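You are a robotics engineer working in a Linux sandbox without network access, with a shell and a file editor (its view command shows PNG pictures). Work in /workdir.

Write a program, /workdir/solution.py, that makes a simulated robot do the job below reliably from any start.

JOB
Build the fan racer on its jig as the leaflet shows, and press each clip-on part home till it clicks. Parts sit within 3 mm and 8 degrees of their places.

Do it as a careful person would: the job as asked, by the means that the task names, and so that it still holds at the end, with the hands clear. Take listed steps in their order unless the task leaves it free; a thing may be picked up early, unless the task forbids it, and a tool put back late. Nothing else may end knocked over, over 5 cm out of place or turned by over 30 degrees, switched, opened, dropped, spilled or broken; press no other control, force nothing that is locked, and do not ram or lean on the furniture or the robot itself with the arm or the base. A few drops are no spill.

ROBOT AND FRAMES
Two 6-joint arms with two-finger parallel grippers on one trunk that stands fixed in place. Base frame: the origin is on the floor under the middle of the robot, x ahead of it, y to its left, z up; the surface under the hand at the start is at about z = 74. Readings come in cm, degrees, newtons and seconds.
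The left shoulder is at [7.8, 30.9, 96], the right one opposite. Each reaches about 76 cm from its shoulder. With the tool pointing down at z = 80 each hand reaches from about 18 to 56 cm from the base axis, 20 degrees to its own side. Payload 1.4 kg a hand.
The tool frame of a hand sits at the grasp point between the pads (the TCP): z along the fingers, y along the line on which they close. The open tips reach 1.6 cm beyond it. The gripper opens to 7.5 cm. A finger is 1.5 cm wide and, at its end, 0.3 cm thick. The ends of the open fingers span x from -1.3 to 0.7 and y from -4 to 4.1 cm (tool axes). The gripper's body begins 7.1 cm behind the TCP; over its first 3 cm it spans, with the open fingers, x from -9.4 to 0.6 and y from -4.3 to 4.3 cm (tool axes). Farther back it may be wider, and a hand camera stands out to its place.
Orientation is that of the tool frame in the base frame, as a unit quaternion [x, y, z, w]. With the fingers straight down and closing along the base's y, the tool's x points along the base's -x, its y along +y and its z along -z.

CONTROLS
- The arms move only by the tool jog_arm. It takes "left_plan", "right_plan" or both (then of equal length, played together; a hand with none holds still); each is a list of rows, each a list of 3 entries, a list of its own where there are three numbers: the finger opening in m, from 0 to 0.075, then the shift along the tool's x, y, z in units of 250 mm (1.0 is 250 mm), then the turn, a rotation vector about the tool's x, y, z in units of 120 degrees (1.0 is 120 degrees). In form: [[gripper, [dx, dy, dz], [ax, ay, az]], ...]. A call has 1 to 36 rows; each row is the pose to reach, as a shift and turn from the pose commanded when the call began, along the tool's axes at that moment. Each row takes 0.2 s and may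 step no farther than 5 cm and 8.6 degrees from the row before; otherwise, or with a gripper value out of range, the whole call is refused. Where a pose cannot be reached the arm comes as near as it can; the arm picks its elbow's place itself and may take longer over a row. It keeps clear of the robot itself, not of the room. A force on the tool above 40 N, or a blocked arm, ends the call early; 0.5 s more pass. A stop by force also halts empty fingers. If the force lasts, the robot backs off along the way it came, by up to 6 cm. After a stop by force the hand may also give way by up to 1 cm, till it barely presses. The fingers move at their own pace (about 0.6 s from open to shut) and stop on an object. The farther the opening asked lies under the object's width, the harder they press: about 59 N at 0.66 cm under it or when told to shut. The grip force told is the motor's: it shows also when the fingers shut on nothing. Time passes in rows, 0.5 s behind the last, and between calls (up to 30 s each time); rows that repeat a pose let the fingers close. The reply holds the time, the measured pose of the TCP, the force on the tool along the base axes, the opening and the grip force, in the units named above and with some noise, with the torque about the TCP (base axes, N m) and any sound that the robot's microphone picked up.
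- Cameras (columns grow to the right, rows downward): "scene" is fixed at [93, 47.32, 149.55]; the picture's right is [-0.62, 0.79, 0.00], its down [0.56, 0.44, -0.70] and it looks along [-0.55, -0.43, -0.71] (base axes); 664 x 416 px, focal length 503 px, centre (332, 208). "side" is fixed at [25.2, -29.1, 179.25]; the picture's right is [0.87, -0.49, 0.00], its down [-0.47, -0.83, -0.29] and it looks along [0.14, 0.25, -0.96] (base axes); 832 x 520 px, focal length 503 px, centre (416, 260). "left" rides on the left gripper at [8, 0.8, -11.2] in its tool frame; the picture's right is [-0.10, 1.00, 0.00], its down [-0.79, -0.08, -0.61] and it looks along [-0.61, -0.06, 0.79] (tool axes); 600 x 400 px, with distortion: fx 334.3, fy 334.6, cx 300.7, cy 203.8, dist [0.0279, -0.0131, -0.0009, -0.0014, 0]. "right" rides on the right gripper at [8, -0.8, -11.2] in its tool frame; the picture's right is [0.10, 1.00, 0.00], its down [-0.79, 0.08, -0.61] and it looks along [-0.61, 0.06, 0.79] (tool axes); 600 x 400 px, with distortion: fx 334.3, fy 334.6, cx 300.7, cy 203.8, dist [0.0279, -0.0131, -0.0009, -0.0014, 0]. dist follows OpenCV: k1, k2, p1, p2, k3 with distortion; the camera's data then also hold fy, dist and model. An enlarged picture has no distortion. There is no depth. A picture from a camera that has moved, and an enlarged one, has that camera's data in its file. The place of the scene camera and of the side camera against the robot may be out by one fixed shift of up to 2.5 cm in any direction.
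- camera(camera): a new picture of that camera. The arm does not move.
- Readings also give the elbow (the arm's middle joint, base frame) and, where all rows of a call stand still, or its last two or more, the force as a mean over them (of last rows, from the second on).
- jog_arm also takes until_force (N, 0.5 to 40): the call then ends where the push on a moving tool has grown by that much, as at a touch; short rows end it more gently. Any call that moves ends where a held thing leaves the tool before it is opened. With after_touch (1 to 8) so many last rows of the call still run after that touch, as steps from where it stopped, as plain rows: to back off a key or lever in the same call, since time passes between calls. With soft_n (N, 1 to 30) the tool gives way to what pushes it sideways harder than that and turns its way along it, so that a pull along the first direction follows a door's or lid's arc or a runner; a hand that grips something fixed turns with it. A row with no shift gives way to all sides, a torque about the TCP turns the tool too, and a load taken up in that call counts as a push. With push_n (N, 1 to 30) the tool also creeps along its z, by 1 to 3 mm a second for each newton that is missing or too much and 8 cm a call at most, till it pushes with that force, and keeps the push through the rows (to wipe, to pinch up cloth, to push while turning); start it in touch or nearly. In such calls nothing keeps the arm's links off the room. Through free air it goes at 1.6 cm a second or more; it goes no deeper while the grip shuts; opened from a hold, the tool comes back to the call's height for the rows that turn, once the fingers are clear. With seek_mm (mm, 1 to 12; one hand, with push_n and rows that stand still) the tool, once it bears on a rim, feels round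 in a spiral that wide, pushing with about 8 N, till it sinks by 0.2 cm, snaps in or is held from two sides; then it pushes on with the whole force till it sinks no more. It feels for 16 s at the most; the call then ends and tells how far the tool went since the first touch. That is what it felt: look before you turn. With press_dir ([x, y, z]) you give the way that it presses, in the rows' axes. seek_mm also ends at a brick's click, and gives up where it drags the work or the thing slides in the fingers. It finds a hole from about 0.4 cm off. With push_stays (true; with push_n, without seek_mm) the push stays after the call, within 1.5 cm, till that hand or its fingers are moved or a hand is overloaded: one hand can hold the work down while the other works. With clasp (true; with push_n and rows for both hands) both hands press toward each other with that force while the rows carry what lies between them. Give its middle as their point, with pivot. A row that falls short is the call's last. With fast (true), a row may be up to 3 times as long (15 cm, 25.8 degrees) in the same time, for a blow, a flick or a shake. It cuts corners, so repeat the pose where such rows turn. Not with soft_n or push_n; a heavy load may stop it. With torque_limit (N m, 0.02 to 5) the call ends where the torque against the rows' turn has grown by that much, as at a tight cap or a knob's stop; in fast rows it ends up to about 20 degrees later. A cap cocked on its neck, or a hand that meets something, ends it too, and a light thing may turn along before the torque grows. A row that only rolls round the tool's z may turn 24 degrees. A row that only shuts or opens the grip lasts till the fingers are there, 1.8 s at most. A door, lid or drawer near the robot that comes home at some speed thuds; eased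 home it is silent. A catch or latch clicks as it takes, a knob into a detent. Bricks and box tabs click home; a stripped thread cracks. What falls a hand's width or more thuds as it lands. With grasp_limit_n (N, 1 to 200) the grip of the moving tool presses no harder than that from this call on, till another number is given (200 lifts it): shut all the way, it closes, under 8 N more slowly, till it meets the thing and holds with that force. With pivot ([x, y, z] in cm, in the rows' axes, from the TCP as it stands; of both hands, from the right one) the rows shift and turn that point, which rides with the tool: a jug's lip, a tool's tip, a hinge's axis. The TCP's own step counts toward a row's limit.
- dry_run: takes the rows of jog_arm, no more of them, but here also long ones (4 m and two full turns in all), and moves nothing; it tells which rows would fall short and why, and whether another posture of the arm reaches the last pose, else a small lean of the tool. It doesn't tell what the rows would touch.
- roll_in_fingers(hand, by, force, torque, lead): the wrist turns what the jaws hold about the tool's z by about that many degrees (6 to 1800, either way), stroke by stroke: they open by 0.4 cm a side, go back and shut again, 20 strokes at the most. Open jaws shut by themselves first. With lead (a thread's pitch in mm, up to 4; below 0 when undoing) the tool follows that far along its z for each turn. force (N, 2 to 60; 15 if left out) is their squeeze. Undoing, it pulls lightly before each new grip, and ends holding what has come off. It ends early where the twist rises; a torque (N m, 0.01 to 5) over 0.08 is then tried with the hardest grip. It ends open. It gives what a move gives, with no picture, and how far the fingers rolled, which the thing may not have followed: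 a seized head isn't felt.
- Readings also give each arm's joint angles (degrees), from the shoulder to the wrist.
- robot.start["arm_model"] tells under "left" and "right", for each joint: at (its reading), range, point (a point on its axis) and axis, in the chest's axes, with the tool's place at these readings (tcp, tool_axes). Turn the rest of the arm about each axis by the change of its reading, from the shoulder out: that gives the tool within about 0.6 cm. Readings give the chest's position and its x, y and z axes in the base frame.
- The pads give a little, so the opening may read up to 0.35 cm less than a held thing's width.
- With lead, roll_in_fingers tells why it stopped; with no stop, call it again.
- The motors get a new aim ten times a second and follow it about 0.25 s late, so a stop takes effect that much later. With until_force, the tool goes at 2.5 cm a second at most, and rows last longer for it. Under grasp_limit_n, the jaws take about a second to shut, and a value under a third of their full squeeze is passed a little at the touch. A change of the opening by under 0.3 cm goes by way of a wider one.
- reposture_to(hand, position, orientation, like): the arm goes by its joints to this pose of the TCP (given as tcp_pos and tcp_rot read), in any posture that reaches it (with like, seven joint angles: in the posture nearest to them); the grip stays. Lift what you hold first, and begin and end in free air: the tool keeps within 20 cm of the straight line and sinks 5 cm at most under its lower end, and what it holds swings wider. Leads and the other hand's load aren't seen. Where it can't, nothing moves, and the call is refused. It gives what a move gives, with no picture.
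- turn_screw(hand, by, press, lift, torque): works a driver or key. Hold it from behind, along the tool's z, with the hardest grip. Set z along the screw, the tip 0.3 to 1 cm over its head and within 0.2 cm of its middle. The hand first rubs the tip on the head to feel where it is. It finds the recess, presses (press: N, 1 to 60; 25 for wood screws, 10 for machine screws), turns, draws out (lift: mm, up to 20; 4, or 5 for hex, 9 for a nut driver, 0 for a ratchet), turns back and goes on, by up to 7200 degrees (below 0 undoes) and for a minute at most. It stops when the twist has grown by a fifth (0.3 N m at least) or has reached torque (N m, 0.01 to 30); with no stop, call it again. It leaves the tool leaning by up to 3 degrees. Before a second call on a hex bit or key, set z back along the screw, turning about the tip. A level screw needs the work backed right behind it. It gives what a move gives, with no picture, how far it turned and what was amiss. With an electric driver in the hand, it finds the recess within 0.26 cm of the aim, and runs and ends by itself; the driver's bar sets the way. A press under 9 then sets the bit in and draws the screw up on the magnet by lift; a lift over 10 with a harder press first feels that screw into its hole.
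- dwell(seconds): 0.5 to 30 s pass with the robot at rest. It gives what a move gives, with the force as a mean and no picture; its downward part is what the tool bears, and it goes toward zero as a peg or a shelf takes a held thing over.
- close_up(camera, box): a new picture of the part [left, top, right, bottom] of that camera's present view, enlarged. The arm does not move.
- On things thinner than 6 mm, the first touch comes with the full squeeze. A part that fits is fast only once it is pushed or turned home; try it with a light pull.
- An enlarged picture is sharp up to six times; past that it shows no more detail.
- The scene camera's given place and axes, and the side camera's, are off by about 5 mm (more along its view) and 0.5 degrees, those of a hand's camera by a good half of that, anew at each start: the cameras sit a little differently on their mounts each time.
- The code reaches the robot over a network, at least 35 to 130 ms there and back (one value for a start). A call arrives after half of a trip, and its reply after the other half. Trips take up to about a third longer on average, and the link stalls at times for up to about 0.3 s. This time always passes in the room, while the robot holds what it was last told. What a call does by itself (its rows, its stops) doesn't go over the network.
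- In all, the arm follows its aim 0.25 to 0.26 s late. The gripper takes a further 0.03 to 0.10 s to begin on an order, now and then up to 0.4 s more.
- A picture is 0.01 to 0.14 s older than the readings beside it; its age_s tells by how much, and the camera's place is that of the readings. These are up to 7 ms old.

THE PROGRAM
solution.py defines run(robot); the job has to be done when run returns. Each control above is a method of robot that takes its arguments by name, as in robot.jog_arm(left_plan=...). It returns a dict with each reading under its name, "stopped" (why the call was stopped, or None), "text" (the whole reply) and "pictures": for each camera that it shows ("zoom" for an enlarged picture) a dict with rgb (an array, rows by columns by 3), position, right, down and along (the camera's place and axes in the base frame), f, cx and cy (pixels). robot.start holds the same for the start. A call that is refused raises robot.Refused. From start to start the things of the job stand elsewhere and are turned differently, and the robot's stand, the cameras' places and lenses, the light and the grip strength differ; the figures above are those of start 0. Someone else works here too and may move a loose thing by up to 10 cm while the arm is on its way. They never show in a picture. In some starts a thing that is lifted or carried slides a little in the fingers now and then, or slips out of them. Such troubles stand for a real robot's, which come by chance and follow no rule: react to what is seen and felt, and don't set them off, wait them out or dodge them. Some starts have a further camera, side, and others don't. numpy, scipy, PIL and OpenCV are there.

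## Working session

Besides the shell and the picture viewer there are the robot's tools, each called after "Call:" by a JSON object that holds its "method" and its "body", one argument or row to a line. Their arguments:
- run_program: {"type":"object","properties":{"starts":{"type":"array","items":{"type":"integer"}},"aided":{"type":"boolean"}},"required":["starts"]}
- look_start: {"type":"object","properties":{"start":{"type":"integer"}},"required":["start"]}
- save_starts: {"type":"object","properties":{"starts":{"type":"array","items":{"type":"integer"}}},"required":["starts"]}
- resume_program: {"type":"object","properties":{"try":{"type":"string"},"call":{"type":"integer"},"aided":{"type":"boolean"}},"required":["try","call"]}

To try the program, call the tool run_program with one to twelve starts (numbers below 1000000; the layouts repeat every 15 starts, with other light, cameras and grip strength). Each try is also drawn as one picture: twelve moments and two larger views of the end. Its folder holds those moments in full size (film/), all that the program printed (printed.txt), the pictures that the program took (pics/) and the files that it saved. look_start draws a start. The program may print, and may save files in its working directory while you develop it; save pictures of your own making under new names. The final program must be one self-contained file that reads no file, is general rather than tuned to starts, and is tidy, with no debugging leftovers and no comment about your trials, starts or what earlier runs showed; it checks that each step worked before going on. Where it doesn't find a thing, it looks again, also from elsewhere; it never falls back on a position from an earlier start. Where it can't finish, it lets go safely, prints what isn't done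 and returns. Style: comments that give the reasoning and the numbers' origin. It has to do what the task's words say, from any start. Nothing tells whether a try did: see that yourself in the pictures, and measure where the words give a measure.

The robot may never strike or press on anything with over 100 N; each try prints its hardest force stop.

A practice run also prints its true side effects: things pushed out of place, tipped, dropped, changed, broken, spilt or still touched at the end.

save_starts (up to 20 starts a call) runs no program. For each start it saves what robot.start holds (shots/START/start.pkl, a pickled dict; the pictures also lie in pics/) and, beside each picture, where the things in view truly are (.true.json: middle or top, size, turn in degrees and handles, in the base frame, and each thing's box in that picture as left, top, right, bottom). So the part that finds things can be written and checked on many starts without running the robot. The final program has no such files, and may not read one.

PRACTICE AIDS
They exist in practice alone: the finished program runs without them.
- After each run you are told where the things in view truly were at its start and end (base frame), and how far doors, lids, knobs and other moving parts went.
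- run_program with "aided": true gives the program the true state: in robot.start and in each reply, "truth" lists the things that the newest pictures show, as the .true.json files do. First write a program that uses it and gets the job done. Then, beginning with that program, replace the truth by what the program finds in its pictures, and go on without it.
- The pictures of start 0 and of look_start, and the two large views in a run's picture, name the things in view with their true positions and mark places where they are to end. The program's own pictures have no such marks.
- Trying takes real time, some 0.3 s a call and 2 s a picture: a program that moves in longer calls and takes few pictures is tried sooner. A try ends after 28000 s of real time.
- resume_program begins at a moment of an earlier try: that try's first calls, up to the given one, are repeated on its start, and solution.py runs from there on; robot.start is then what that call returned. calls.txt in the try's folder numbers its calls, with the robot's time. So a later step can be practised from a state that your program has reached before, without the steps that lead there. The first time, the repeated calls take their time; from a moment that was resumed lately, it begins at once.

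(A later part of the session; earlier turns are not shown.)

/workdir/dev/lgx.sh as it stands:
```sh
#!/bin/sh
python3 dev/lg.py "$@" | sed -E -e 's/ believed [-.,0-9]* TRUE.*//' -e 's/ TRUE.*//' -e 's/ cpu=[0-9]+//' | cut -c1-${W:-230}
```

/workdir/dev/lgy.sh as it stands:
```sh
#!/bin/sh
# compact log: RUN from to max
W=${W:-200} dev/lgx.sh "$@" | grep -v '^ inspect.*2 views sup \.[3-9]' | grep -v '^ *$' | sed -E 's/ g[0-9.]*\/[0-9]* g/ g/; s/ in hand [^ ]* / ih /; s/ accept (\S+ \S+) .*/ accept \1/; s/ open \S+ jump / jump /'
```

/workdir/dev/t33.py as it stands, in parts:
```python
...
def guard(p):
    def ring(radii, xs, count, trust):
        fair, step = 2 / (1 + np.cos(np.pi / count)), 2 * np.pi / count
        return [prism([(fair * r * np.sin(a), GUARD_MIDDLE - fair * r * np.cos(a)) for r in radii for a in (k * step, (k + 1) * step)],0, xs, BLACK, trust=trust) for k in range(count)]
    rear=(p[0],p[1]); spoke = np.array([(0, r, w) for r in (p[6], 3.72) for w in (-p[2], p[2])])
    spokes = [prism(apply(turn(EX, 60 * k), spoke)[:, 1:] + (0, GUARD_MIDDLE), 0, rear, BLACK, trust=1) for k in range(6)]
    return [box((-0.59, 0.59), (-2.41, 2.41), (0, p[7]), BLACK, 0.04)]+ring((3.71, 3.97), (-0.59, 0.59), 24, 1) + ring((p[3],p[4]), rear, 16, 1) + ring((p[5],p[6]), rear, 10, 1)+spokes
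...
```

```bash
cd /workdir
grep -n "STEP" runs/032_start68/log.txt | tr '\n' ' '; echo; W=330 dev/lgy.sh 032_start68 0 15 150
```

```text
6:STEP 0 wheels t=112 cpu=14 11:STEP 1 wheels t=189 cpu=26 19:STEP 2 keeper t=290 cpu=33 24:STEP 3 keeper t=362 cpu=41 29:STEP 4 battery t=416 cpu=45 39:STEP 5 jumper t=511 cpu=55 48:STEP 6 strap t=670 cpu=70 84:STEP 7 bumper t=1379 cpu=126 89:STEP 8 lamp t=1449 cpu=138 94:STEP 9 lamp t=1502 cpu=151 167:STEP 10 pylon t=2815 cpu=282 172:STEP 11 motor t=2884 cpu=292 
STEP 0 wheels t=112
 take left cost 7.0 w 3.72/6.0 weak 2.4 tilt 30 [.37 .07 1] [.37 .13 0] g3.65/54 off .11 sup .38 ih .04,.24,-.10 27
 in (0,.05) F0:-.02,.06,-.09 HOME 30
 jump .21,.06,.08 end .50 accept .30 .5
STEP 1 wheels t=189
 take left cost 13.3 w 3.72/6.0 weak 2.3 tilt 1 [.49 .15 2] [.41 .03 1] g3.67/55 off .09 sup .57 ih .03,.07,.12 36
 jump 0,-.08,.16 set down at [-8.  1.  2.] tilt 0 sup .47 .1,-.0,-.5° -.13,.46,0 38
 take right cost 6.8 w 3.72/6.0 weak 2.6 tilt 13 [.42 .02 0] [.46 .07 1] g3.67/53 off .04 sup .43 ih -.03,.08,-.11 43
 in (.12,.02) (.03,.01) F0:.03,-.01,-.08 HOME 47
 jump .02,-.01,.01 end .50 accept .18 1.0
STEP 2 keeper t=290
 take left cost 8.3 w 2.79/5.1 weak 2.6 tilt 6 [.81 .03 0] [.80 .03 0] g2.69/53 off .09 sup .72 ih .02,-.06,.01 53
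 in (.01,-.03) F0:.02,.04,.10 <snap> F3:.02,.07,.15 HOME 56
 jump -.02,0,0 end .62 accept .04 .3
STEP 3 keeper t=362
 take left cost 5.8 w 2.79/5.1 weak 1.7 tilt 13 [.75 .11 1] [.72 .14 1] g2.71/54 off .07 sup .58 ih 0,.11,.06 62
 in (-.05,-.01) F0:.04,-.02,.36 <snap> F3:.02,.05,.04 HOME 65
 jump .06,.05,.10 end .77 accept .02 .4
STEP 4 battery t=416
 take left cost 6.1 w 2.64/4.9 weak 1.7 tilt 18 [.67 .03 0] [.63 .03 0] g2.5/52 off .13 sup .52 ih .08,0,.07 71
 in (.02,.02) F0:.03,.05,.05 snug -.56,-.16,-.09 HOME 74
 jump .12,-.03,.16   (unlocked .61/175 .04/95 doubt 1.0) 75
 end .18   (astray .94) [-31.  47.  73.  45.   5. -40.] [-.1  .8 -.7 -.1  .3 -.4]
 accept .40 2.6
   (astray .94) [ 25.  -5. 103.  71.   4.  -0.] [ .4 -1.   .7  .6  .5 -.2]
 gauge .39 .5,-.4,.1° -.01,-.01,.02 81
STEP 5 jumper t=511
   (astray .51) [ 29.  41.  86.  50.  14. -44.] [-.1  .7 -.4 -0.  -0.   .2]
 take right cost 5.6 w 2.60/4.9 weak 1.9 tilt 30 [.81 .01 0] [.84 .01 0] g2.52/53 off .09 sup .56 ih .03,.01,.07 86
 in (-.11,.23) (-.26,.18) (-.26,.17) (-.20,.09) F0:-.19,-.07,.57 F3:-.15,-.09,.62 F6:-.10,-.11,.59 miss 92
  in [.05 0.  ] (-.11,.09) (-.06,.13) (-.06,.11) (.05,-.03) F0:.06,.03,.73 F3:.38,-.41,.30 <snap> F6:.49,-.49,.07 HOME 97
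 <pop> jump .02,-.03,.01 end .57 accept .09 2.7
 touch jumper right .4 at [0.  .1 2. ] z [-.1  .2 -1. ]   (astray .96) [ 39.  49.  69.  47.  -1. -85.] [ .1  .6 -.6 -.1 -.3 -.1]
 <snap> .13,-.10,.04 100
STEP 6 strap t=670
   (astray .78) [  9.  18. 124.  33.  14. -32.] [-.2  .4 -.9  .2  .2  .1]
   (unlocked .66/165 .05/67 doubt .9) 101
   (unlocked .79/165 .03/65 doubt .9) 102
 take right cost 6.9 w 4.82/7.1 weak 1.7 tilt 30 [.64 .23 1] [.63 .23 1] g4.79/53 off .23 sup .51 ih -.02,.03,-.05 105
 in <regain> <pop> (-.14,.13) <regain> (-.43,.30) <regain> (-.40,.28) <regain> (-.50,.27) <pop> F0:-.72,.34,1.99 F3:-.74,.32,2.15 F6:-.67,.23,2.12 miss 111
 in <regain> (-.43,.37) <regain> (-.22,.10) <regain> (-.28,.21) <regain> (-.41,.31) F0:-.53,.31,2.03 F3:-.52,.29,2.16 F6:-.45,.26,2.12 miss 116
 in (-.09,-.02) (.02,-.05) F0:-.13,.12,.84 F3:-.09,.13,.90 F6:-.06,.08,.85 miss 119
  in [ .15 -.05] (.09,-.05) (.04,0) F0:.09,.14,.82 F3:.12,.08,.83 F6:.15,.04,.80 miss 122
  in [-.1  -.15] (.01,-.01) F0:-.16,-.15,.81 F3:-.09,-.16,.87 F6:-.03,-.18,.87 miss 124
  in [ .15 -.2 ] (.03,.30)   (unlocked .18/180 .24/74 doubt 1.0) 127
 (.03,-.10) (-.34,.31) (.01,.15) F0:.05,-.06,.09 F3:.10,-.08,.08 F6:.13,-.16,.05 F10:.23,-.22,0 miss 129
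   (astray .63) [51. 47. 81. 23.  4. -4.] [ .2  1.4 -2.2  .7 -.3  .2]
 jump .17,.04,.15 set down at [-6. 12.  0.] tilt 0 sup .65 .3,-.1,-.0° -.06,-.02,.02 131
 touch jumper right .4 at [0.  .1 2. ] z [-.1  .2 -1. ] -.06,.08,.35 F3:-.06,.06,.26 F6:-.07,-.01,.16 133
 touch keeper right .6 at [-.1  0.   1.5] z [-.4  .2 -.9] -.03,-.01,.17 <snap> F3:.07,-.08,-.03 F6:.10,-.10,-.18 135
 touch keeper right .3 at [-0.  -.1  1.5] z [-.1  .2 -1. ] -.09,.10,.59 F3:-.10,.02,.51 <snap> F6:-.06,-.15,.36 <pop> 137
 touch jumper right .4 at [0.  .1 2. ] z [-.1  .2 -1. ] -.11,.05,.33 F4:-.09,-.03,.20 F8:-.06,-.08,.08 F12:-.04,-.22,-.04 139
 touch keeper right .6 at [-.1  0.   1.5] z [-.4  .2 -.9] -.11,-.01,.17 F4:-.09,-.07,.02 F8:.08,-.13,-.22 F12:.08,-.18,-.27 141
 touch keeper right .3 at [-0.  -.1  1.5] z [-.1  .2 -1. ]   (astray .56) [ 38.  48.  75.  43.  -1. -90.] [-.4 -1.1  .1  .3 -.4  .4]
 -.15,.04,.36 <snap> F4:-.07,-.10,.12 143
 take left cost 5.1 w 4.82/7.1 weak 1.6 tilt 12 [.59 .06 1] [.44 .07 1] g4.81/53 off .12 sup .38 ih 0,0,.05 148
 in (0,-.11) (0,-.07) F0:0,-.06,.44 F3:-.05,-.10,.47 F6:-.13,-.23,.45 F10:-.19,-.27,.47 miss 152
  in [0.  .1] (-.02,-.17) (-.02,.02) F0:.19,.20,1.14 F3:-.02,-.18,.90 F6:-.11,-.32,.49 F10:-.17,-.31,.52 miss 155
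  in [-.1 -.1] (.05,-.07) (.05,-.05) F0:.01,-.20,.47 F3:-.02,-.24,.50 F6:-.08,-.26,.53 miss 158
  in [ .2  -.05] (-.11,-.04) (-.03,-.10) (-.06,-.13) (-.10,0) F0:.10,-.08,.45 F3:.01,-.17,.44 F6:-.03,-.21,.48 F10:-.08,-.37,.43 miss 163
  in [-.2  .1] (-.01,-.06) F0:-.01,.06,1.16 F3:-.14,-.14,.98 F6:-.19,-.25,.50 F10:-.27,-.36,.46 miss 165
  in [-.05  .25] (.02,-.13) (-.08,-.03) F0:-.02,.33,1.07 F3:-.12,.05,.82 F6:-.19,-.05,.44 F10:-.25,-.20,.38 miss 168
 jump .03,.08,.28 set down at [-6. 19.  0.] tilt 0 sup .41 -.1,-.0,.1° -.15,.20,.02 170
 take left cost 6.8 w 1.60/3.9 weak 2.0 tilt 24 [.81 .03 0] [.68 .02 0] g1.51/54 off .14 sup .68 ih -.03,-.06,-.03 175
 in <regain> (-.01,-.44) (-.04,.03) F0:-.05,-.02,.35 F3:-.02,.02,.40 F6:-.02,.05,.40 F10:0,.10,.37 HOME 179
 jump -.03,0,-.02 end .69 accept .19 .7
 touch strap left .3 at [-0.  -0.   2.2] z [ .1  .2 -1. ] <snap> .10,.06,.20 182
STEP 7 bumper t=1379
 take left cost 4.8 w 5.78/7.5 weak 1.9 tilt 1 [.68 .05 2] [.60 .12 1] g5.75/54 off .16 sup .38 ih -.07,0,.14 187
 in (.08,-.10) (0,-.06) F0:.01,-.01,.27 <snap> F3:-.03,-.11,.17 HOME 191
 jump .02,0,.01 end .59 accept .31 5.3
STEP 8 lamp t=1449
 take left cost 7.9 w 1.50/3.8 weak 3.2 tilt 11 [.69 .03 1] [.63 .05 1] g1.34/55 off .07 sup .41 ih .02,0,.01 197
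 in (.04,.03) <snap> F0:-.12,.07,.14 HOME 200
 jump -.02,-.11,.13 end .47 accept .18 4.2
STEP 9 lamp t=1502
 take left cost 10.0 w 1.50/3.8 weak 3.6 tilt 30 [.66 .07 0] [.64 .05 0] g1.34/55 off .07 sup .44 ih 0,.07,.10 206
   (astray .53) [ -8.  43.  88.  44. -28. -96.] [-.2  .7  .4 -.9 -.5  .2]
 (noslid .40>.42 .27 0) in (noslid .40>.45 .25 0) (.14,.01) (noslid .37>.41 .24 1) (.02,0) <snap, pop> F0:.08,.03,.36 HOME 210
 jump -.06,.03,.14 end .07 inspect lamp 3 views sup .03 margin .05 at [ 4.5 12.   3.5] tilt 1 214
   LOST lamp [ 2.61 12.27  3.58]
 TR lamp isn't where it was thought to be 214 
survey 13: 5 views [('lamp', [9.0, 11.0])] missing []
 inspect lamp 2 views None 221
   LOST lamp [ 7.97 11.54  3.15]
 TR lamp isn't where it was thought to be 221 
survey 13: 6 views [('lamp', [7.0, 12.0])] missing []
 inspect lamp 3 views sup .39 margin .19 at [ 3.1 12.4  4. ] tilt 6 230
 take left cost 8.2 w 1.50/3.8 weak 3.2 tilt 8 [.50 .09 1] [.35 .16 5] g1.34/51 off .12 sup .22 ih -.02,.10,-.03 233
 h.22 in h.23 h.23 (.07,-.12) h.22 (.11,.02) h.23 (-.02,-.10) h.23 (.01,-.05) F0:.19,-.04,.30 F3:.26,-.07,.32 F6:.27,-.14,.33 F10:.35,-.15,.35 miss 239
  in [-.05  0.  ] h.23 h.23 (-.03,-.09) h.24 (.05,-.03) F0:.34,-.06,.29 F3:.46,-.10,.29 F6:.47,-.14,.30 F10:.49,-.15,.33 miss 242
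  in [-.05  .1 ] h.25 h.22 (-.04,.04) F0:.20,.12,.24 F3:.27,.05,.30 F6:.33,0,.30 F10:.35,-.05,.34 miss 244
  in [-.05 -.15] h.24 h.25 (.06,-.08) h.25 (0,-.06) F0:-.13,-.19,.96 F3:-.08,-.23,1.00 F6:-.04,-.26,.99 miss 247
  in [-.15  .15] h.24 h.22 (.02,.02) F0:-.20,.18,.98 F3:-.18,.19,1.04 F6:-.16,.09,1.05 miss 249
  in [ .1 -.2] h.25 h.25 (.05,-.12) h.25 (.18,.10) h.25 (.06,.02) F0:.29,-.18,.23 F3:.32,-.23,.30 F6:.39,-.26,.27 F10:.40,-.30,.32 miss 253
 h.27 jump -.18,-.27,.43 set down at [-6. 19.  0.] tilt 0 sup .14 .0,.0,.6° -.25,-.07,0 255
 inspect lamp 3 views sup .45 margin .43 at [-10.   17.9   2.2] tilt 3 258
 take left cost 8.4 w 1.50/3.8 weak 3.6 tilt 28 [.19 .04 0] [.21 .04 1] g1.39/50 off .04 sup .25 ih .01,.01,-.09 261
 h.25 SLID .19 .4,-.5,.0° -.09,-.01,-1.71 262
 SLID .20 -.3,-.1,-.0° .11,.05,2.12 263
 (noslid .28>.28 .26 0) h.28 in (noslid .29>.34 .49 0) h.29 (noslid .26>.36 .58 0) h.26 (.02,-.05) <pop> F0:.10,.24,.91 F3:.05,.22,.91 F6:-.01,.17,.80 miss 266
  in [ 0.   -.05] SLID .26 -.3,-.2,.0° -.03,0,-.50 267
 (-.06,.03) F0:.07,.37,1.37 F3:.05,.37,1.42 F6:0,.29,1.37 miss 268
  in [-.1  0. ] (-.01,-.04) F0:0,.33,1.32 F3:-.02,.34,1.40 F6:-.13,.35,1.27 miss 270
  in [ .15 -.05] <snap> F0:.11,.03,1.38 F3:.07,-.01,1.38 <pop> F6:-.06,.03,1.34 miss 271
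  in [-.1 -.2] SLID .22 .3,.1,-.0° .04,.02,.63 273
 (.05,-.06) F0:-.06,.04,.72 F3:-.07,.02,.73 F6:-.19,.06,.67 miss 273
  in [-.2  .1] SLID .26 .1,-.0,.0° -.03,-.02,-.51 274
 <snap> F0:-.17,.16,1.18 F3:-.21,.13,1.20 <pop> F6:-.23,.11,1.16 miss 274
 h.26 SLID .21 -.1,.4,.0° .07,.02,.65 275
 (noslid .21>.16 2.48 0) h.21 jump -.13,.06,.31 set down at [-6. 19.  0.] tilt 0 sup .10 -.1,.0,.4° .16,.21,0 277
 touch bumper left .3 at [-.1 -0.   1.3] z [ .1  .2 -1. ] -.08,-.18,-.15 F3:-.22,-.73,-.84 279
 touch lamp left .2 at [-0.   0.   1.8] z [-.1  .2 -1. ] -.11,-.04,-.14 F3:-.66,-1.20,-1.40 281
 touch keeper left .2 at [-0.  -0.   1.5] z [ .1  .2 -1. ] .04,-.03,.07 <snap> F3:-.05,-.12,-.09 283
 inspect lamp 3 views sup .47 margin .34 at [-10.   18.5   2.2] tilt 1 286
 take left cost 10.0 w 1.50/3.8 weak 3.1 tilt 47 [.30 .08 2] [.21 .08 2] TR fingers don't get to the lamp 288 
 take left cost 11.1 w 1.50/3.8 weak 5.4 tilt 2 [.27 .26 5] [.36 .21 6] g1.32/54 off .12 sup .35 ih 0,.05,-.07 293
 h.21 in h.23 h.23 (-.07,-.04) F0:-.02,-.05,.99 F3:-.02,-.02,1.06 F6:-.05,.01,1.10 miss 296
  in [.05 .05] h.23 h.23 (-.06,.04) F0:.06,.08,.95 F3:.06,.11,1.03 F6:-.05,.17,1.02 miss 298
  in [-.15 -.05] h.24 h.22 (.02,-.01) F0:-.08,-.03,.93 F3:-.13,.03,1.01 F6:-.15,.04,1.01 miss 300
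  in [ .15 -.15] h.22 h.22 (-.04,-.04) F0:.19,-.20,.98 F3:.18,-.17,1.06 F6:.16,-.10,1.10 miss 302
  in [-.1  .2] h.23 h.22 (0,-.03) F0:-.06,.11,.93 F3:-.13,.16,.98 F6:-.16,.16,1.01 miss 304
  in [.25 .1 ] h.22 h.23 (-.05,-.01) F0:.25,.12,.97 F3:.25,.17,1.05 F6:.21,.19,1.09 miss 306
 h.21 <STOP stopped in row 1 (left hand): the force on the tool passed its limit at 40 N (the readings t=2315.7> jump .07,-.04,.51 set down at [-6. 19.  0.] tilt 0 sup .15 -.0,-.0,-.7° .13,.06,0 308
 take left cost 12.4 w 1.50/3.8 weak 5.6 tilt 28 [.17 .12 1] [.20 .09 1] g1.41/52 off .12 sup .19 ih .02,.38,.03 313
 in (.02,.13) (.09,.11) (.04,.05) F0:-.04,.29,1.20 F3:.02,.27,1.23 <pop> F6:.04,.08,1.19 <snap> miss 318
  in [ 0.   -.05] (-.05,-.14) (.14,.10) (-.03,.01) F0:-.11,.28,1.17 F3:-.07,.25,1.22 <pop> F6:-.09,.20,1.16 <snap> miss 322
  in [.1 0. ] (-.05,-.05) F0:-.05,.22,1.16 F3:-.02,.24,1.24 <pop> F6:.04,.16,1.11 <snap> miss 324
  in [-.15 -.05] (.09,.07) (.01,.09) (.04,-.13) (.01,-.05) F0:-.22,.05,1.17 F3:-.18,.05,1.22 <pop> F6:-.21,-.02,1.17 <snap> miss 329
  in [ .1  -.15] (.19,.12) (-.06,.02) F0:-.11,-.05,1.15 F3:-.06,-.04,1.17 <pop> F6:0,-.16,1.02 miss 332
  in [.2 .1] <snap> F0:.13,0,1.16 F3:.14,-.02,1.16 <pop> F6:.15,-.09,1.02 miss 333
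 (noslid .18>.17 1.96 1) h.18 jump -.15,-.12,.16 set down at [-6. 19.  0.] tilt 0 sup .10 .0,-.0,-.2° -.03,.20,0 335
 touch bumper left .3 at [-.1 -0.   1.3] z [ .1  .2 -1. ] -.08,-.02,-.35 F3:-.21,-.50,-1.04 337
 touch lamp left .2 at [-0.   0.   1.8] z [-.1  .2 -1. ] -.06,0,-.22 F3:-.54,-1.11,-1.63 339
```

```bash
cd /workdir && W=400 dev/lgy.sh 032_start71 13 16 80; grep -n "STEP" runs/032_start71/log.txt | tr '\n' ' '
```

```text
STEP 13 propeller t=1482
 aside guard
 take right cost 12.0 w 1.18/3.5 weak 1.4 tilt 18 [.60 .04 1] [.70 .08 0] g1.1/56 off .09 sup .56 ih -.03,.11,.11 211
 (noslid .78>.79 .30 2) jump 0,.02,-.02 set down at [ -9. -20.   0.] tilt 0 sup .64 -.1,.3,-.5° -.23,-.34,.03 213
 gauge .40 -.1,.7,.1° .05,-.10,.02 217
 take right cost 17.2 w 2.45/3.1 weak 4.5 tilt 26 [.63 .05 0] [.67 .06 0] g2.21/35 off .11 sup .54 ih -.03,.03,-.05 220
   (astray 1.69) [-11.  65.  69.  19.  72.  22.] [-0.   2.6 -.5 -2.3 -.2 -1.9]
 touch clamp left 3.0 at [-0.  0.  3.] z [ .6  .6 -.5] 0,.01,-.03 -.09,-.03,-.27 <STOP stopped in row 2 (left hand): the arm was blocked (hand on something outside); the command t=1613.9> .15,.21,.42 .05,.06,.15 -.08,-.02,-.23 -.09,-.01,-.28 holds [.1 .3 5.1] 225
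 in h.24 <regain> h.26 (-.11,-.05) (.07,.03) <snap> F0:.10,-.04,.10 HOME 228
 jump .10,-.05,.04 helper -.10,-.03,-.33 [0.  1.  4.5] end .77 accept .05 1.0
STEP 14 fin t=1660
 take right cost 12.9 w .20/2.5 weak 1.0 tilt 12 [.59 .02 0] [.68 .02 0] g.14/58 off .08 sup .69 ih .06,0,.06 234
 jump -.15,.15,.41 set down at [-10.  -3.   0.] tilt 0 sup .53 .1,-.0,-.1° -.27,-.03,.01 236
 take right cost 7.4 w 3.28/5.6 weak 2.7 tilt 30 [.74 .09 1] [.71 .05 0] g3.19/56 off .11 sup .71 ih .02,-.02,.20 239
 in (-.03,0) <snap> F0:-.04,-.19,.14 HOME 242
 jump .05,0,.05 end .66 accept .16 1.1
STEP 15 guard t=1766
 inspect guard 3 views sup .37 margin .12 at [-10.4 -15.4   .6] tilt 90 246
 askew [99, 99, 99, 99, 99, 99, 99, 99, 99, 99, 21, 99, 27]
 take right cost 9.5 w 1.18/2.6 weak 2.2 tilt 69 [.47 .05 1] [.42 .03 1] g.41/0 off .11 TR fingers didn't shut on the guard as they should 248 
 askew [99, 99, 99, 99, 99, 99, 99, 99, 99, 99, 26, 99, 28]
 take right cost 13.7 w 1.18/2.6 weak 2.4 tilt 74 [.47 .02 1] [.48 .03 1] g.43/0 off .13 TR fingers didn't shut on the guard as they should 252 
 inspect guard 3 views sup .38 margin .09 at [ -9.4 -16.8   .6] tilt 90 255
 askew [99, 99, 99, 99, 99, 99, 99, 99, 99, 99, 26, 99, 29]
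 take right cost 14.4 w 1.18/2.6 weak 4.2 tilt 69 [.46 .01 0] [.41 .04 0] g.53/0 off .07 TR fingers didn't shut on the guard as they should 257 
 askew [99, 99, 99, 99, 99, 99, 99, 99, 99, 99, 29, 99, 29]
 take right cost 13.9 w 1.18/2.7 weak 2.4 tilt 63 [.46 .08 0] [.46 .08 1] g.41/0 off .10 TR fingers didn't shut on the guard as they should 261 
 inspect guard 3 views sup .37 margin .09 at [ -8.2 -17.6   .6] tilt 90 264
 askew [99, 99, 99, 99, 99, 99, 99, 99, 99, 99, 29, 99, 32]
 take right cost 16.9 w 1.18/2.6 weak 4.9 tilt 74 [.47 .04 1] [.48 .03 0] g.31/0 off .13 TR fingers didn't shut on the guard as they should 266 
 askew [99, 99, 99, 99, 99, 99, 99, 99, 99, 99, 30, 99, 32]
 take right cost 18.0 w 1.18/2.6 weak 2.0 tilt 66 [.46 .07 0] [.43 .07 0] g.41/0 off .10 TR fingers didn't shut on the guard as they should 270 
 askew [99, 99, 99, 99, 99, 99, 99, 99, 99, 99, 31, 99, 32]
 take right cost 18.9 w 1.18/2.6 weak 6.3 tilt 69 [.46 .07 0] [.41 .05 1] g.46/0 off .13 TR fingers didn't shut on the guard as they should 274 
 askew [99, 99, 99, 99, 99, 99, 99, 99, 99, 99, 35, 99, 32]
 take right cost 17.3 w 1.18/3.0 weak 4.0 tilt 63 [.44 .07 0] [.45 .06 0] g.34/0 off .12 TR fingers didn't shut on the guard as they should 278 
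 askew [99, 99, 99, 99, 99, 99, 99, 99, 99, 99, 35, 99, 36]
 take right cost 23.3 w 1.18/2.6 weak 8.9 tilt 69 [.46 .02 0] [.43 .06 0] g.41/0 off .12 TR fingers didn't shut on the guard as they should 282 
 askew [99, 99, 99, 99, 99, 99, 99, 99, 99, 99, 36, 99, 36]
 take right cost 24.0 w 1.18/2.6 weak 4.0 tilt 66 [.46 .07 0] [.44 .04 0] g.38/0 off .28 TR fingers didn't shut on the guard as they should 286 
 askew [99, 99, 99, 99, 99, 99, 99, 99, 99, 99, 39, 99, 38]
 take right cost 22.9 w 1.18/2.6 weak 6.1 tilt 63 [.45 .06 0] [.45 .07 0] <regain> TR fingers don't get to the guard 290 
 askew [99, 99, 99, 99, 99, 99, 99, 99, 99, 99, 39, 99, 45]
 take right cost 26.5 w 1.18/2.7 weak 2.4 tilt 66 [.48 .01 0] [.46 .06 0] g.41/0 off .09 TR fingers didn't shut on the guard as they should 294 
END cpu 279.127435819
8:STEP 0 wheels t=128 cpu=13 13:STEP 1 wheels t=188 cpu=19 25:STEP 2 keeper t=328 cpu=35 33:STEP 3 keeper t=514 cpu=59 40:STEP 4 battery t=623 cpu=65 48:STEP 5 jumper t=756 cpu=78 55:STEP 6 strap t=864 cpu=88 60:STEP 7 bumper t=928 cpu=95 66:STEP 8 lamp t=1016 cpu=105 71:STEP 9 lamp t=1080 cpu=113 76:STEP 10 pylon t=1137 cpu=119 82:STEP 11 motor t=1243 cpu=133 88:STEP 12 clamp t=1368 cpu=144 95:STEP 13 propeller t=1482 cpu=154 107:STEP 14 fin t=1660 cpu=175 114:STEP 15 guard t=1766 cpu=193 
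```

```bash
cd /workdir && ls src && wc -l src/*.py && cat src/b_parts.py
```

```text
a_geo.py
b_models.py
b_parts.py
c_fit.py
d_arm.py
e_plan.py
f_find.py
g_bench.py
h_job.py
i_run.py
   236 src/a_geo.py
   187 src/b_models.py
    80 src/b_parts.py
   361 src/c_fit.py
   291 src/d_arm.py
   380 src/e_plan.py
   279 src/f_find.py
   411 src/g_bench.py
   347 src/h_job.py
   258 src/i_run.py
  2830 total


def across(axis, low, high=None, slack=0.035, dislike=0):
    """A pair of faces to pinch: a frame whose z is the axis across them, their heights in it, how far
    a spot may lie from these to count as a part of them, and what speaks against them."""
    return pose(aligning(unit(axis), EZ)), low, -low if high is None else high, slack, dislike


def turns(axis, count):
    return np.array([turn(axis, 360 * k / count) for k in range(count)])


class Kind:
    """What is to be known about one kind of part.

    pinches: its pairs of faces; alike: the turns that leave it looking the same; lead: how far over its
    seat it first meets the car; axis: the one that it is round about; spins: the turns that its seat leaves
    free; drop: how far over its seat it may be let go; snug: the force along its x that slides it off the
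    rim of its bay and against the other wall; host: the part that it sits on; tabs: how much of its
    width a finger may slip past; leans: the ways it may be held as it goes in."""

    def __init__(self, paint, pinches, alike=turns(EZ, 2), lead=0.8, clips=True, axis=None, spins=None, drop=0.0, snug=0,
                 host=None, tabs=0.0, leans=turns(EZ, 1)):
        self.paint, self.pinches, self.alike, self.lead, self.clips, self.axis = paint, pinches, alike, lead, clips, axis
        self.spins, self.drop, self.snug = alike if spins is None else spins, drop, snug
        self.host, self.tabs, self.leans = host, tabs, leans

    def righted(self, T):
        """A round part's pose, rolled till its z is uppermost."""
        if self.axis is None or self.axis[2]:
            return T
        up = T[2, :3] - self.axis * (T[2, :3] @ self.axis)
        return T @ turn(self.axis, deg(np.arctan2(np.cross(EZ, up) @ self.axis, up[2])))

    def rolled_as(self, T, other):
        """A round part's pose, rolled as it is in another one; the pictures don't tell."""
        return T if self.axis is None else pose(aligning(other[:3, :3] @ self.axis, T[:3, :3] @ self.axis) @ other[:3, :3], T[:3, 3])

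    def off(self, A, B):
        """How far the pose A is from the nearest look-alike of B, in cm and degrees."""
        between = (inv(A) @ B @ self.alike)[:, :3, :3]
        cosine = (np.trace(between, axis1=1, axis2=2) - 1) / 2 if self.axis is None else between @ self.axis @ self.axis
        return norm(A[:3, 3] - B[:3, 3]), deg(np.arccos(np.clip(cosine.max(), -1, 1)))

    def same(self, A, B):
        cm, degrees = self.off(A, B)
        return cm < 0.6 and degrees < 25


AS_IT_IS = turns(EZ, 1)
ROLLED = np.array([yaw @ turn(EY, roll) for yaw in turns(EZ, 2) for roll in (0, -20, 20, -40, 40)])
# Leant by 6 degrees the battery still fits its bay, and the arm reaches 2.5 cm farther.
LEANT = np.array([shift(0, 0.04 * s, 0.14 * abs(s)) @ turn(EX, 6 * s) for s in (0, -1, 1)])
# Disliked are the pinches that leave a finger next to no room at the seat, as between the keeper and a tyre.
KINDS = dict(
    wheels=Kind(BLACK, [across(EX, -WHEEL)], ROLLED, 0.75, clips=False, axis=EY),
    keeper=Kind(BLUE, [across(EX, -1.395), across(EY, -1.4, dislike=3), across(EZ, 0, 1.49)]),
    battery=Kind(PRINT, [across(EX, -2.43, 2.44, dislike=1), across(EY, -1.32), across(EZ, 0, 1.68)], AS_IT_IS, 0.7,
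                 clips=False, drop=0.2, snug=-8, leans=LEANT),
    jumper=Kind(RED, [across(EX, -0.7), across(EY, -1.3), across(EZ, 0, 1.97)]),
    strap=Kind(BLACK, [across(EX, -0.8), across(EY, -2.41)]),
    bumper=Kind(ORANGE, [across(EX, -1.2), across(EY, -2.89), across(EZ, 0, 1.25)]),
    lamp=Kind(YELLOW, [across(EX, -0.75, slack=0.05)], turns(EZ, 20), 0.75, axis=EZ, host="bumper"),
    pylon=Kind(ORANGE, [across(EX, -2.26), across(EY, -2.1), across(EX, -1.8), across(EY, -1.29)], AS_IT_IS),
    motor=Kind(STEEL, [across(EY, -MOTOR_RADIUS), across(EX, -2.48, 1.885, dislike=3)], AS_IT_IS, 1.0,
               clips=False, axis=EX, drop=0.3, snug=3, host="pylon", tabs=0.6),
    clamp=Kind(BLUE, [across(EX, -0.9), across(EY, -2.1)], drop=0.35, host="pylon"),
    propeller=Kind(PINK, [], turns(EZ, 3), 1.0, spins=turns(EZ, 36), host="pylon"),
    fin=Kind(ORANGE, [across(EX, -1.06), across(EY, -0.1), across(EY, -0.8), across(EX, -0.9, 2.38)], AS_IT_IS),
    guard=Kind(BLACK, [across(EX, -0.59)], AS_IT_IS))

# The leaflet's steps in their order: each part with its seat on the chassis. The far lamp goes on before
# the near one, over which the fingers pass, and the fin before the guard, which would be in their way.
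STEPS = [("wheels", shift(AXLES[0], 0, 0.6)), ("wheels", shift(AXLES[1], 0, 0.6)),
         ("keeper", shift(AXLES[0], 0, 0)), ("keeper", shift(AXLES[1], 0, 0)),
         ("battery", shift(-4.52, 0, 0)), ("jumper", shift(-0.7, 0, 0)), ("strap", shift(-4.5, 0, 0)),
         ("bumper", shift(-12.4, 0, 0)), ("lamp", shift(-12.4, 1.9, 1.25)), ("lamp", shift(-12.4, -1.9, 1.25)),
         ("pylon", shift(5.6, 0, 0)), ("motor", shift(5.6, 0, 3.0 + MOTOR_RADIUS)), ("clamp", shift(5.6, 0, 3.23)),
         ("propeller", shift(7.95, 0, 3.0 + MOTOR_RADIUS) @ turn(EY, 90)),
         ("fin", shift(11.85, 0, 0)), ("guard", shift(10, 0, 0))]
```

```bash
cd /workdir && cat src/i_run.py
```

```text
# ---------------------------------------------------------------------------------------------
# The job
# ---------------------------------------------------------------------------------------------
class Job(Hands):
    def __init__(self, robot):
        super().__init__(robot)
        self.grasps_of, self.searches = cache(Grasps), 0
        self.taken_by = self.taken_from = self.trouble = None

    def begin(self):
        """A fixed camera tells roughly where the mat is; all else is seen from the hands."""
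        pictures = self.robot.start["pictures"]
        fixed = [camera for camera in ("scene", "side") if camera in pictures]
        self.lay_out(max((find_mat(pictures[camera]) for camera in fixed), key=lambda pair: pair[0])[1])
        space = self.space(unknown=apply(self.mat, [(-20, -48, 0), (22, 48, 0)]))
        for arm in self.arms[::-1]:
            self.calibrate(arm, space)
        self.survey(self.mat[:3, 3], 100)
        self.lost.clear()

    def seat(self, step):
        """The propeller goes on the shaft, wherever the motor has come to lie in its tray; all else has its place on the chassis."""
        kind, seat = STEPS[step]
        if kind != "propeller":
            return self.car @ seat
        motor = self.one("motor")
        return motor.node.T @ inv(STEPS[motor.step][1]) @ seat

    def seat_near(self, part, step):
        """The seat of a step, turned as near to a part as it leaves free."""
        return min(self.seat(step) @ KINDS[part.kind].spins, key=lambda T: apart(T, part.node.T)[1])

    def loose(self, kind):
        """The loose parts of a kind. One that was lost is looked for near its last place, and then all over the table."""
        while self.lost:
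            point = self.lost.pop()
            if self.missing():
                self.survey(point, 13)
        if not any(part.kind == kind and part.step is None for part in self.parts) and self.searches < 4:
            self.searches += 1
            self.parts = [part for part in self.parts if part.sure or part.step is not None]     # one may have been taken for another
            self.survey(self.mat[:3, 3], 100)
        found = [part for part in self.parts if part.kind == kind and part.step is None]
        if not found:
            self.shunned.clear()
            raise Trouble(f"no {kind} is to be found")
        return found

    def route(self, part, seat, *without, **options):
        return Route(self.arms, self.space(part, *without), self.mat, part, self.grasps_of(part.kind), seat, **options)

    def askew(self, route):
        """Where no good grasp fits a part as it lies, one may fit a little askew."""
        part, options = route.part, [(route.start[0] - 12, route)]
        for (axis, degrees), sign in product(((EX, 12), (EY, 12), (EZ, 15), (EX, 24), (EY, 24), (EZ, 30)), BOTH):
            turned = shift(*part.shape.middle) @ turn(axis, sign * degrees) @ shift(*-part.shape.middle)
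            other = self.route(part, route.seat, keep_from=route.keep_from, askew=turned)
            options.append((other.start[0] + degrees / 2, other))
        cost, route = min(options, key=lambda option: option[0])
        self.log(" askew", [round(min(o[0], 99)) for o in options])  #D
        if not np.isfinite(cost):
            raise Trouble(f"the {part.kind} can't be gripped where it lies")
        return route

    def removal(self, part, *points):
        """The route that puts a loose part aside, well away from some points."""
        self.log(" aside", part.kind)  #D
        if not part.sure:
            self.inspect(part)
        return self.route(part, self.car @ next(T for kind, T in STEPS if kind == part.kind), keep_from=points)

    def hindrance(self, route):
        """The removal of a loose part that is in the way of a route, if there is one."""
        part, seat = route.part, route.seat
        ends = [part.centre, seat[:3, 3]]
        distance = lambda other: norm(ends - other.centre, axis=1).min() - other.shape.radius
        near = sorted((other for other in self.parts if other is not part and other.step is None and distance(other) < 9), key=distance)
        free = route.start[0] > 17 and near and self.route(part, seat, *near)
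        if not free or not free.start[0] < route.start[0] - 8:
            return None
        other = min(near[:4], key=lambda other: min(self.route(part, seat, other).start[0], 1000) + distance(other) / 10)
        return self.removal(other, *ends, apply(free.first_stance, BULK_POINTS.mean(0) * (1, 1, 0.7)))

    def rescue(self, route):
        """The removal of a loose part that will be hard to grip once a route's part is in its seat, if there is one."""
        seated = Thing(route.part.shape, route.seat)
        for other in self.parts:
            distance = norm(apply(route.seat, seated.shape.hull) - other.centre, axis=1).min() - other.shape.radius
            if other is not route.part and other.step is None and distance < 3:
                now = self.route(other, route.seat).hardship
                self.fixed.append(seated)
                later = self.route(other, route.seat).hardship
                self.fixed.remove(seated)
                if later > now + 6:
                    return self.removal(other, route.part.centre, route.seat[:3, 3])
        return None

    def carry(self, step=None):
        """Brings the held part to the seat of a step, or else to a place on the mat; tells whether it is home."""
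        arm, part, route = self.arm, self.held, self.taken_by
        for _ in range(5):
            plan = route.goal(arm, self.stance(np.eye(4)), self.grasp, step is not None)
            goal, at_seat = plan or (self.taken_from, False)
            self.travel(arm, self.stance(goal @ shift(0, 0, 4) if at_seat else moved(goal, 3 * EZ)))
            if self.look_held():
                continue
            if not at_seat:
                if route.direct and step is not None:
                    self.log(" (not direct after all)", end="")  #D
                    route.grasps.blame(self.grasp)
                    part.detours += 1
                self.set_down(goal)
                return False
            spin = inv(route.seat) @ goal
            with self.steadying(part, self.stance(goal)):
                if self.insert(lambda: self.seat(step) @ spin):
                    return True
            route.grasps.blame(self.grasp)
            step, part.doubted = None, True
        raise Trouble(f"the {part.kind} keeps sliding in the fingers")

    def fetch(self, route, step=None):
        self.take(route)
        self.taken_by, self.taken_from = route, route.part.node.T
        self.check(self.arm.move(moved(self.arm.tool, 4 * EZ)))
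        return self.carry(step)

    def empty_hand(self):
        """Sets down what is still held after a mishap; if that fails too, where it was taken from, and unseen."""
        if self.held and not self.guarded(self.carry) and self.held:
            self.travel(self.arm, self.stance(moved(self.taken_from, 3 * EZ)))
            self.look()
            self.set_down(self.taken_from)

    def gauge(self, part, seat):
        """Measures a part that lies in its bay from three sides, as one view doesn't tell a tilt of two degrees."""
        views, part.node = [], Node(seat)
        for _ in range(3):
            view = self.look_at(part.centre, part.shape.radius, views)
            views.append(self.closer(view, part.centre, part.shape.radius + 0.8))
            views[-1].eye = Node(view.eye.T, 0.05, 0.1)
        part.node, part.weight = Node(seat, spread=spread_of((1, 3, 3), (0.2, 0.12, 0.15), seat[:3, :3])), 1.0
        fit = Fit(views, self.things, (0.5, 0.25, 0.12, 0.06))
        self.watch(fit, views)  #D
        self.log(f" gauge {fit.support(part)[0]:.2f}", self.show(gap(inv(seat) @ part.node.T, np.eye(4))), self.shots)  #D
        part.node, part.weight = Node(part.node.T), 0
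        return fit.support(part)[0]

    def accept(self, part, step):
        """Takes a part as done if it is seen in its seat. Pegs and cradles leave it no way to be a little off;
        in a bay, one end may rest on the rim. One that has clicked serves as a landmark from then on."""
        kind, seat = KINDS[part.kind], self.seat_near(part, step)
        cm, degrees = kind.off(part.node.T, seat)
        self.log(f" accept {cm:.2f} {degrees:.1f}", self.show(gap(inv(seat) @ part.node.T, np.eye(4))), self.shots)  #D
        fine = cm < 0.55 and degrees < 10 or part.clipped and self.robot.clicks > self.clips_due
        if fine and kind.snug:
            seen = self.gauge(part, seat) > 0.2
            heights = apply(inv(seat) @ part.node.T, (2 * EX, -2 * EX))[:, 2]
            fine = seen and heights.max() < 0.16 and np.ptp(heights) < 0.13
        if fine:
            part.step = step
            part.node, part.weight = Node(seat if kind.clips else part.node.T), 0.5 * kind.clips
        return fine

    def mend(self, step):
        """Sees to it that as many clips hold as there are parts with one. The ear doesn't tell which one has popped.
        First come those that never clicked, then what the step's part sits on, then those nearest to it; the
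        propeller late, as pressing it takes both hands. All are pressed lightly before any is pressed hard."""
        clipping = [part for part in self.parts if part.step is not None and KINDS[part.kind].clips]
        host, point = KINDS[STEPS[step][0]].host, self.seat(step)[:3, 3]
        clipping.sort(key=lambda part: (part.clipped, part.kind != host, norm(part.node.T[:3, 3] - point) + 6 * (part.kind == "propeller")))
        for part, hard in [(part, False) for part in clipping[:3]] + [(part, part.kind not in ("lamp", "propeller")) for part in clipping]:
            if self.robot.clicks < self.clips_due:
                self.prod(part, (4, 8, 12) if hard else (3, 6))
        for part in clipping:       # one may have come off its pegs
            if self.robot.clicks < self.clips_due:
                step, part.step, part.weight, part.clipped = part.step, None, 0, False
                self.inspect(part)
                self.accept(part, step)

    def attempt(self, step):
        """One go at a step: it may get the part to its seat, or only nearer to that."""
        kind = STEPS[step][0]
        candidates, seat = self.loose(kind), self.seat(step)
        part = candidates[0]
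        if len(candidates) > 1:
            part = min(candidates, key=lambda p: min(self.route(p, seat).start[0], 1000) * (norm(p.centre - seat[:3, 3]) > 2.5))
        if not part.sure:
            self.inspect(part)
            if self.lost or norm(part.node.T[:3, 3] - seat[:3, 3]) < 0.55 and self.accept(part, step):
                return
        part.clipped = False
        route = self.route(part, seat)
        route = self.rescue(route) or self.hindrance(route) or route
        if route.start[0] > 38:
            route = self.askew(route)
        part.detours += part.doubted        # it is first set down in the open, for a better look
        seating = route.part is part and not part.doubted
        if seating and kind == "propeller" and route.direct:        # the clamp, or an earlier go, may have shifted the motor
            motor = self.one("motor")
            self.gauge(motor, self.seat(motor.step))
            motor.node, motor.weight = Node(motor.node.T, spread=spread_of(0.5, 0.04)), 1.0
        if self.fetch(route, step if seating else None):
            support = self.measure(part, Node(self.seat_near(part, step), 0.15, 2))
            self.log(f" end {support:.2f}", end="")  #D
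            if support > 0.2 or self.robot.clicks > self.clips_due:
                self.accept(part, step)

    def guarded(self, action, *arguments):
        """Tells whether an action went without a mishap; after one, the hand is got clear.
        A ValueError comes of a picture that leaves a fit nothing to go by."""
        try:
            action(*arguments)
            return True
        except (Trouble, ValueError, self.robot.refused) as trouble:
            self.log(" TROUBLE", trouble, self.shots, traceback.format_exc() * (type(trouble) is not Trouble))  #D
            self.trouble = trouble
        with suppress(self.robot.refused):
            self.recover()
        return False

    @property
    def left(self):
        return [step for step in range(len(STEPS)) if all(part.step != step for part in self.parts)]

    @property
    def done(self):
        return not self.left and self.robot.clicks >= self.clips_due

    def work(self):
        """Goes at the first step that isn't done, again and again, till twelve goes in a row have got it no farther."""
        step = farthest = idle = 0
        while idle < 12 and not self.done:
            if self.guarded(self.empty_hand) and self.guarded(self.mend, step) and self.left and self.robot.clicks >= self.clips_due:
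                if step != self.left[0] or not farthest + idle: self.log(f"STEP {self.left[0]} {STEPS[self.left[0]][0]} t={self.arm.reply['time']:.0f} cpu={time.process_time():.0f}")  #D
                step = self.left[0]
                self.guarded(self.attempt, step)
            reached = len(STEPS) - len(self.left) + self.robot.clicks
            farthest, idle = (reached, 0) if reached > farthest else (farthest, idle + 1)

    def leave(self):
        self.empty_hand()
        for arm in self.arms:
            self.park(arm, self.space())


def run(robot):
    job = Job(robot)
    if any(job.guarded(job.begin) for _ in range(3)):
        job.work()
    if not any(job.guarded(job.leave) for _ in range(3)) and job.held:
        job.arm.grip(WIDEST)
    if job.done:
        print("The fan racer is built.")
        return
    print("Not fitted:", ", ".join(STEPS[step][0] for step in job.left) or "nothing")
    print(f"{job.robot.clicks} of {job.clips_due} fitted clips are home. The last mishap: {job.trouble}")
```

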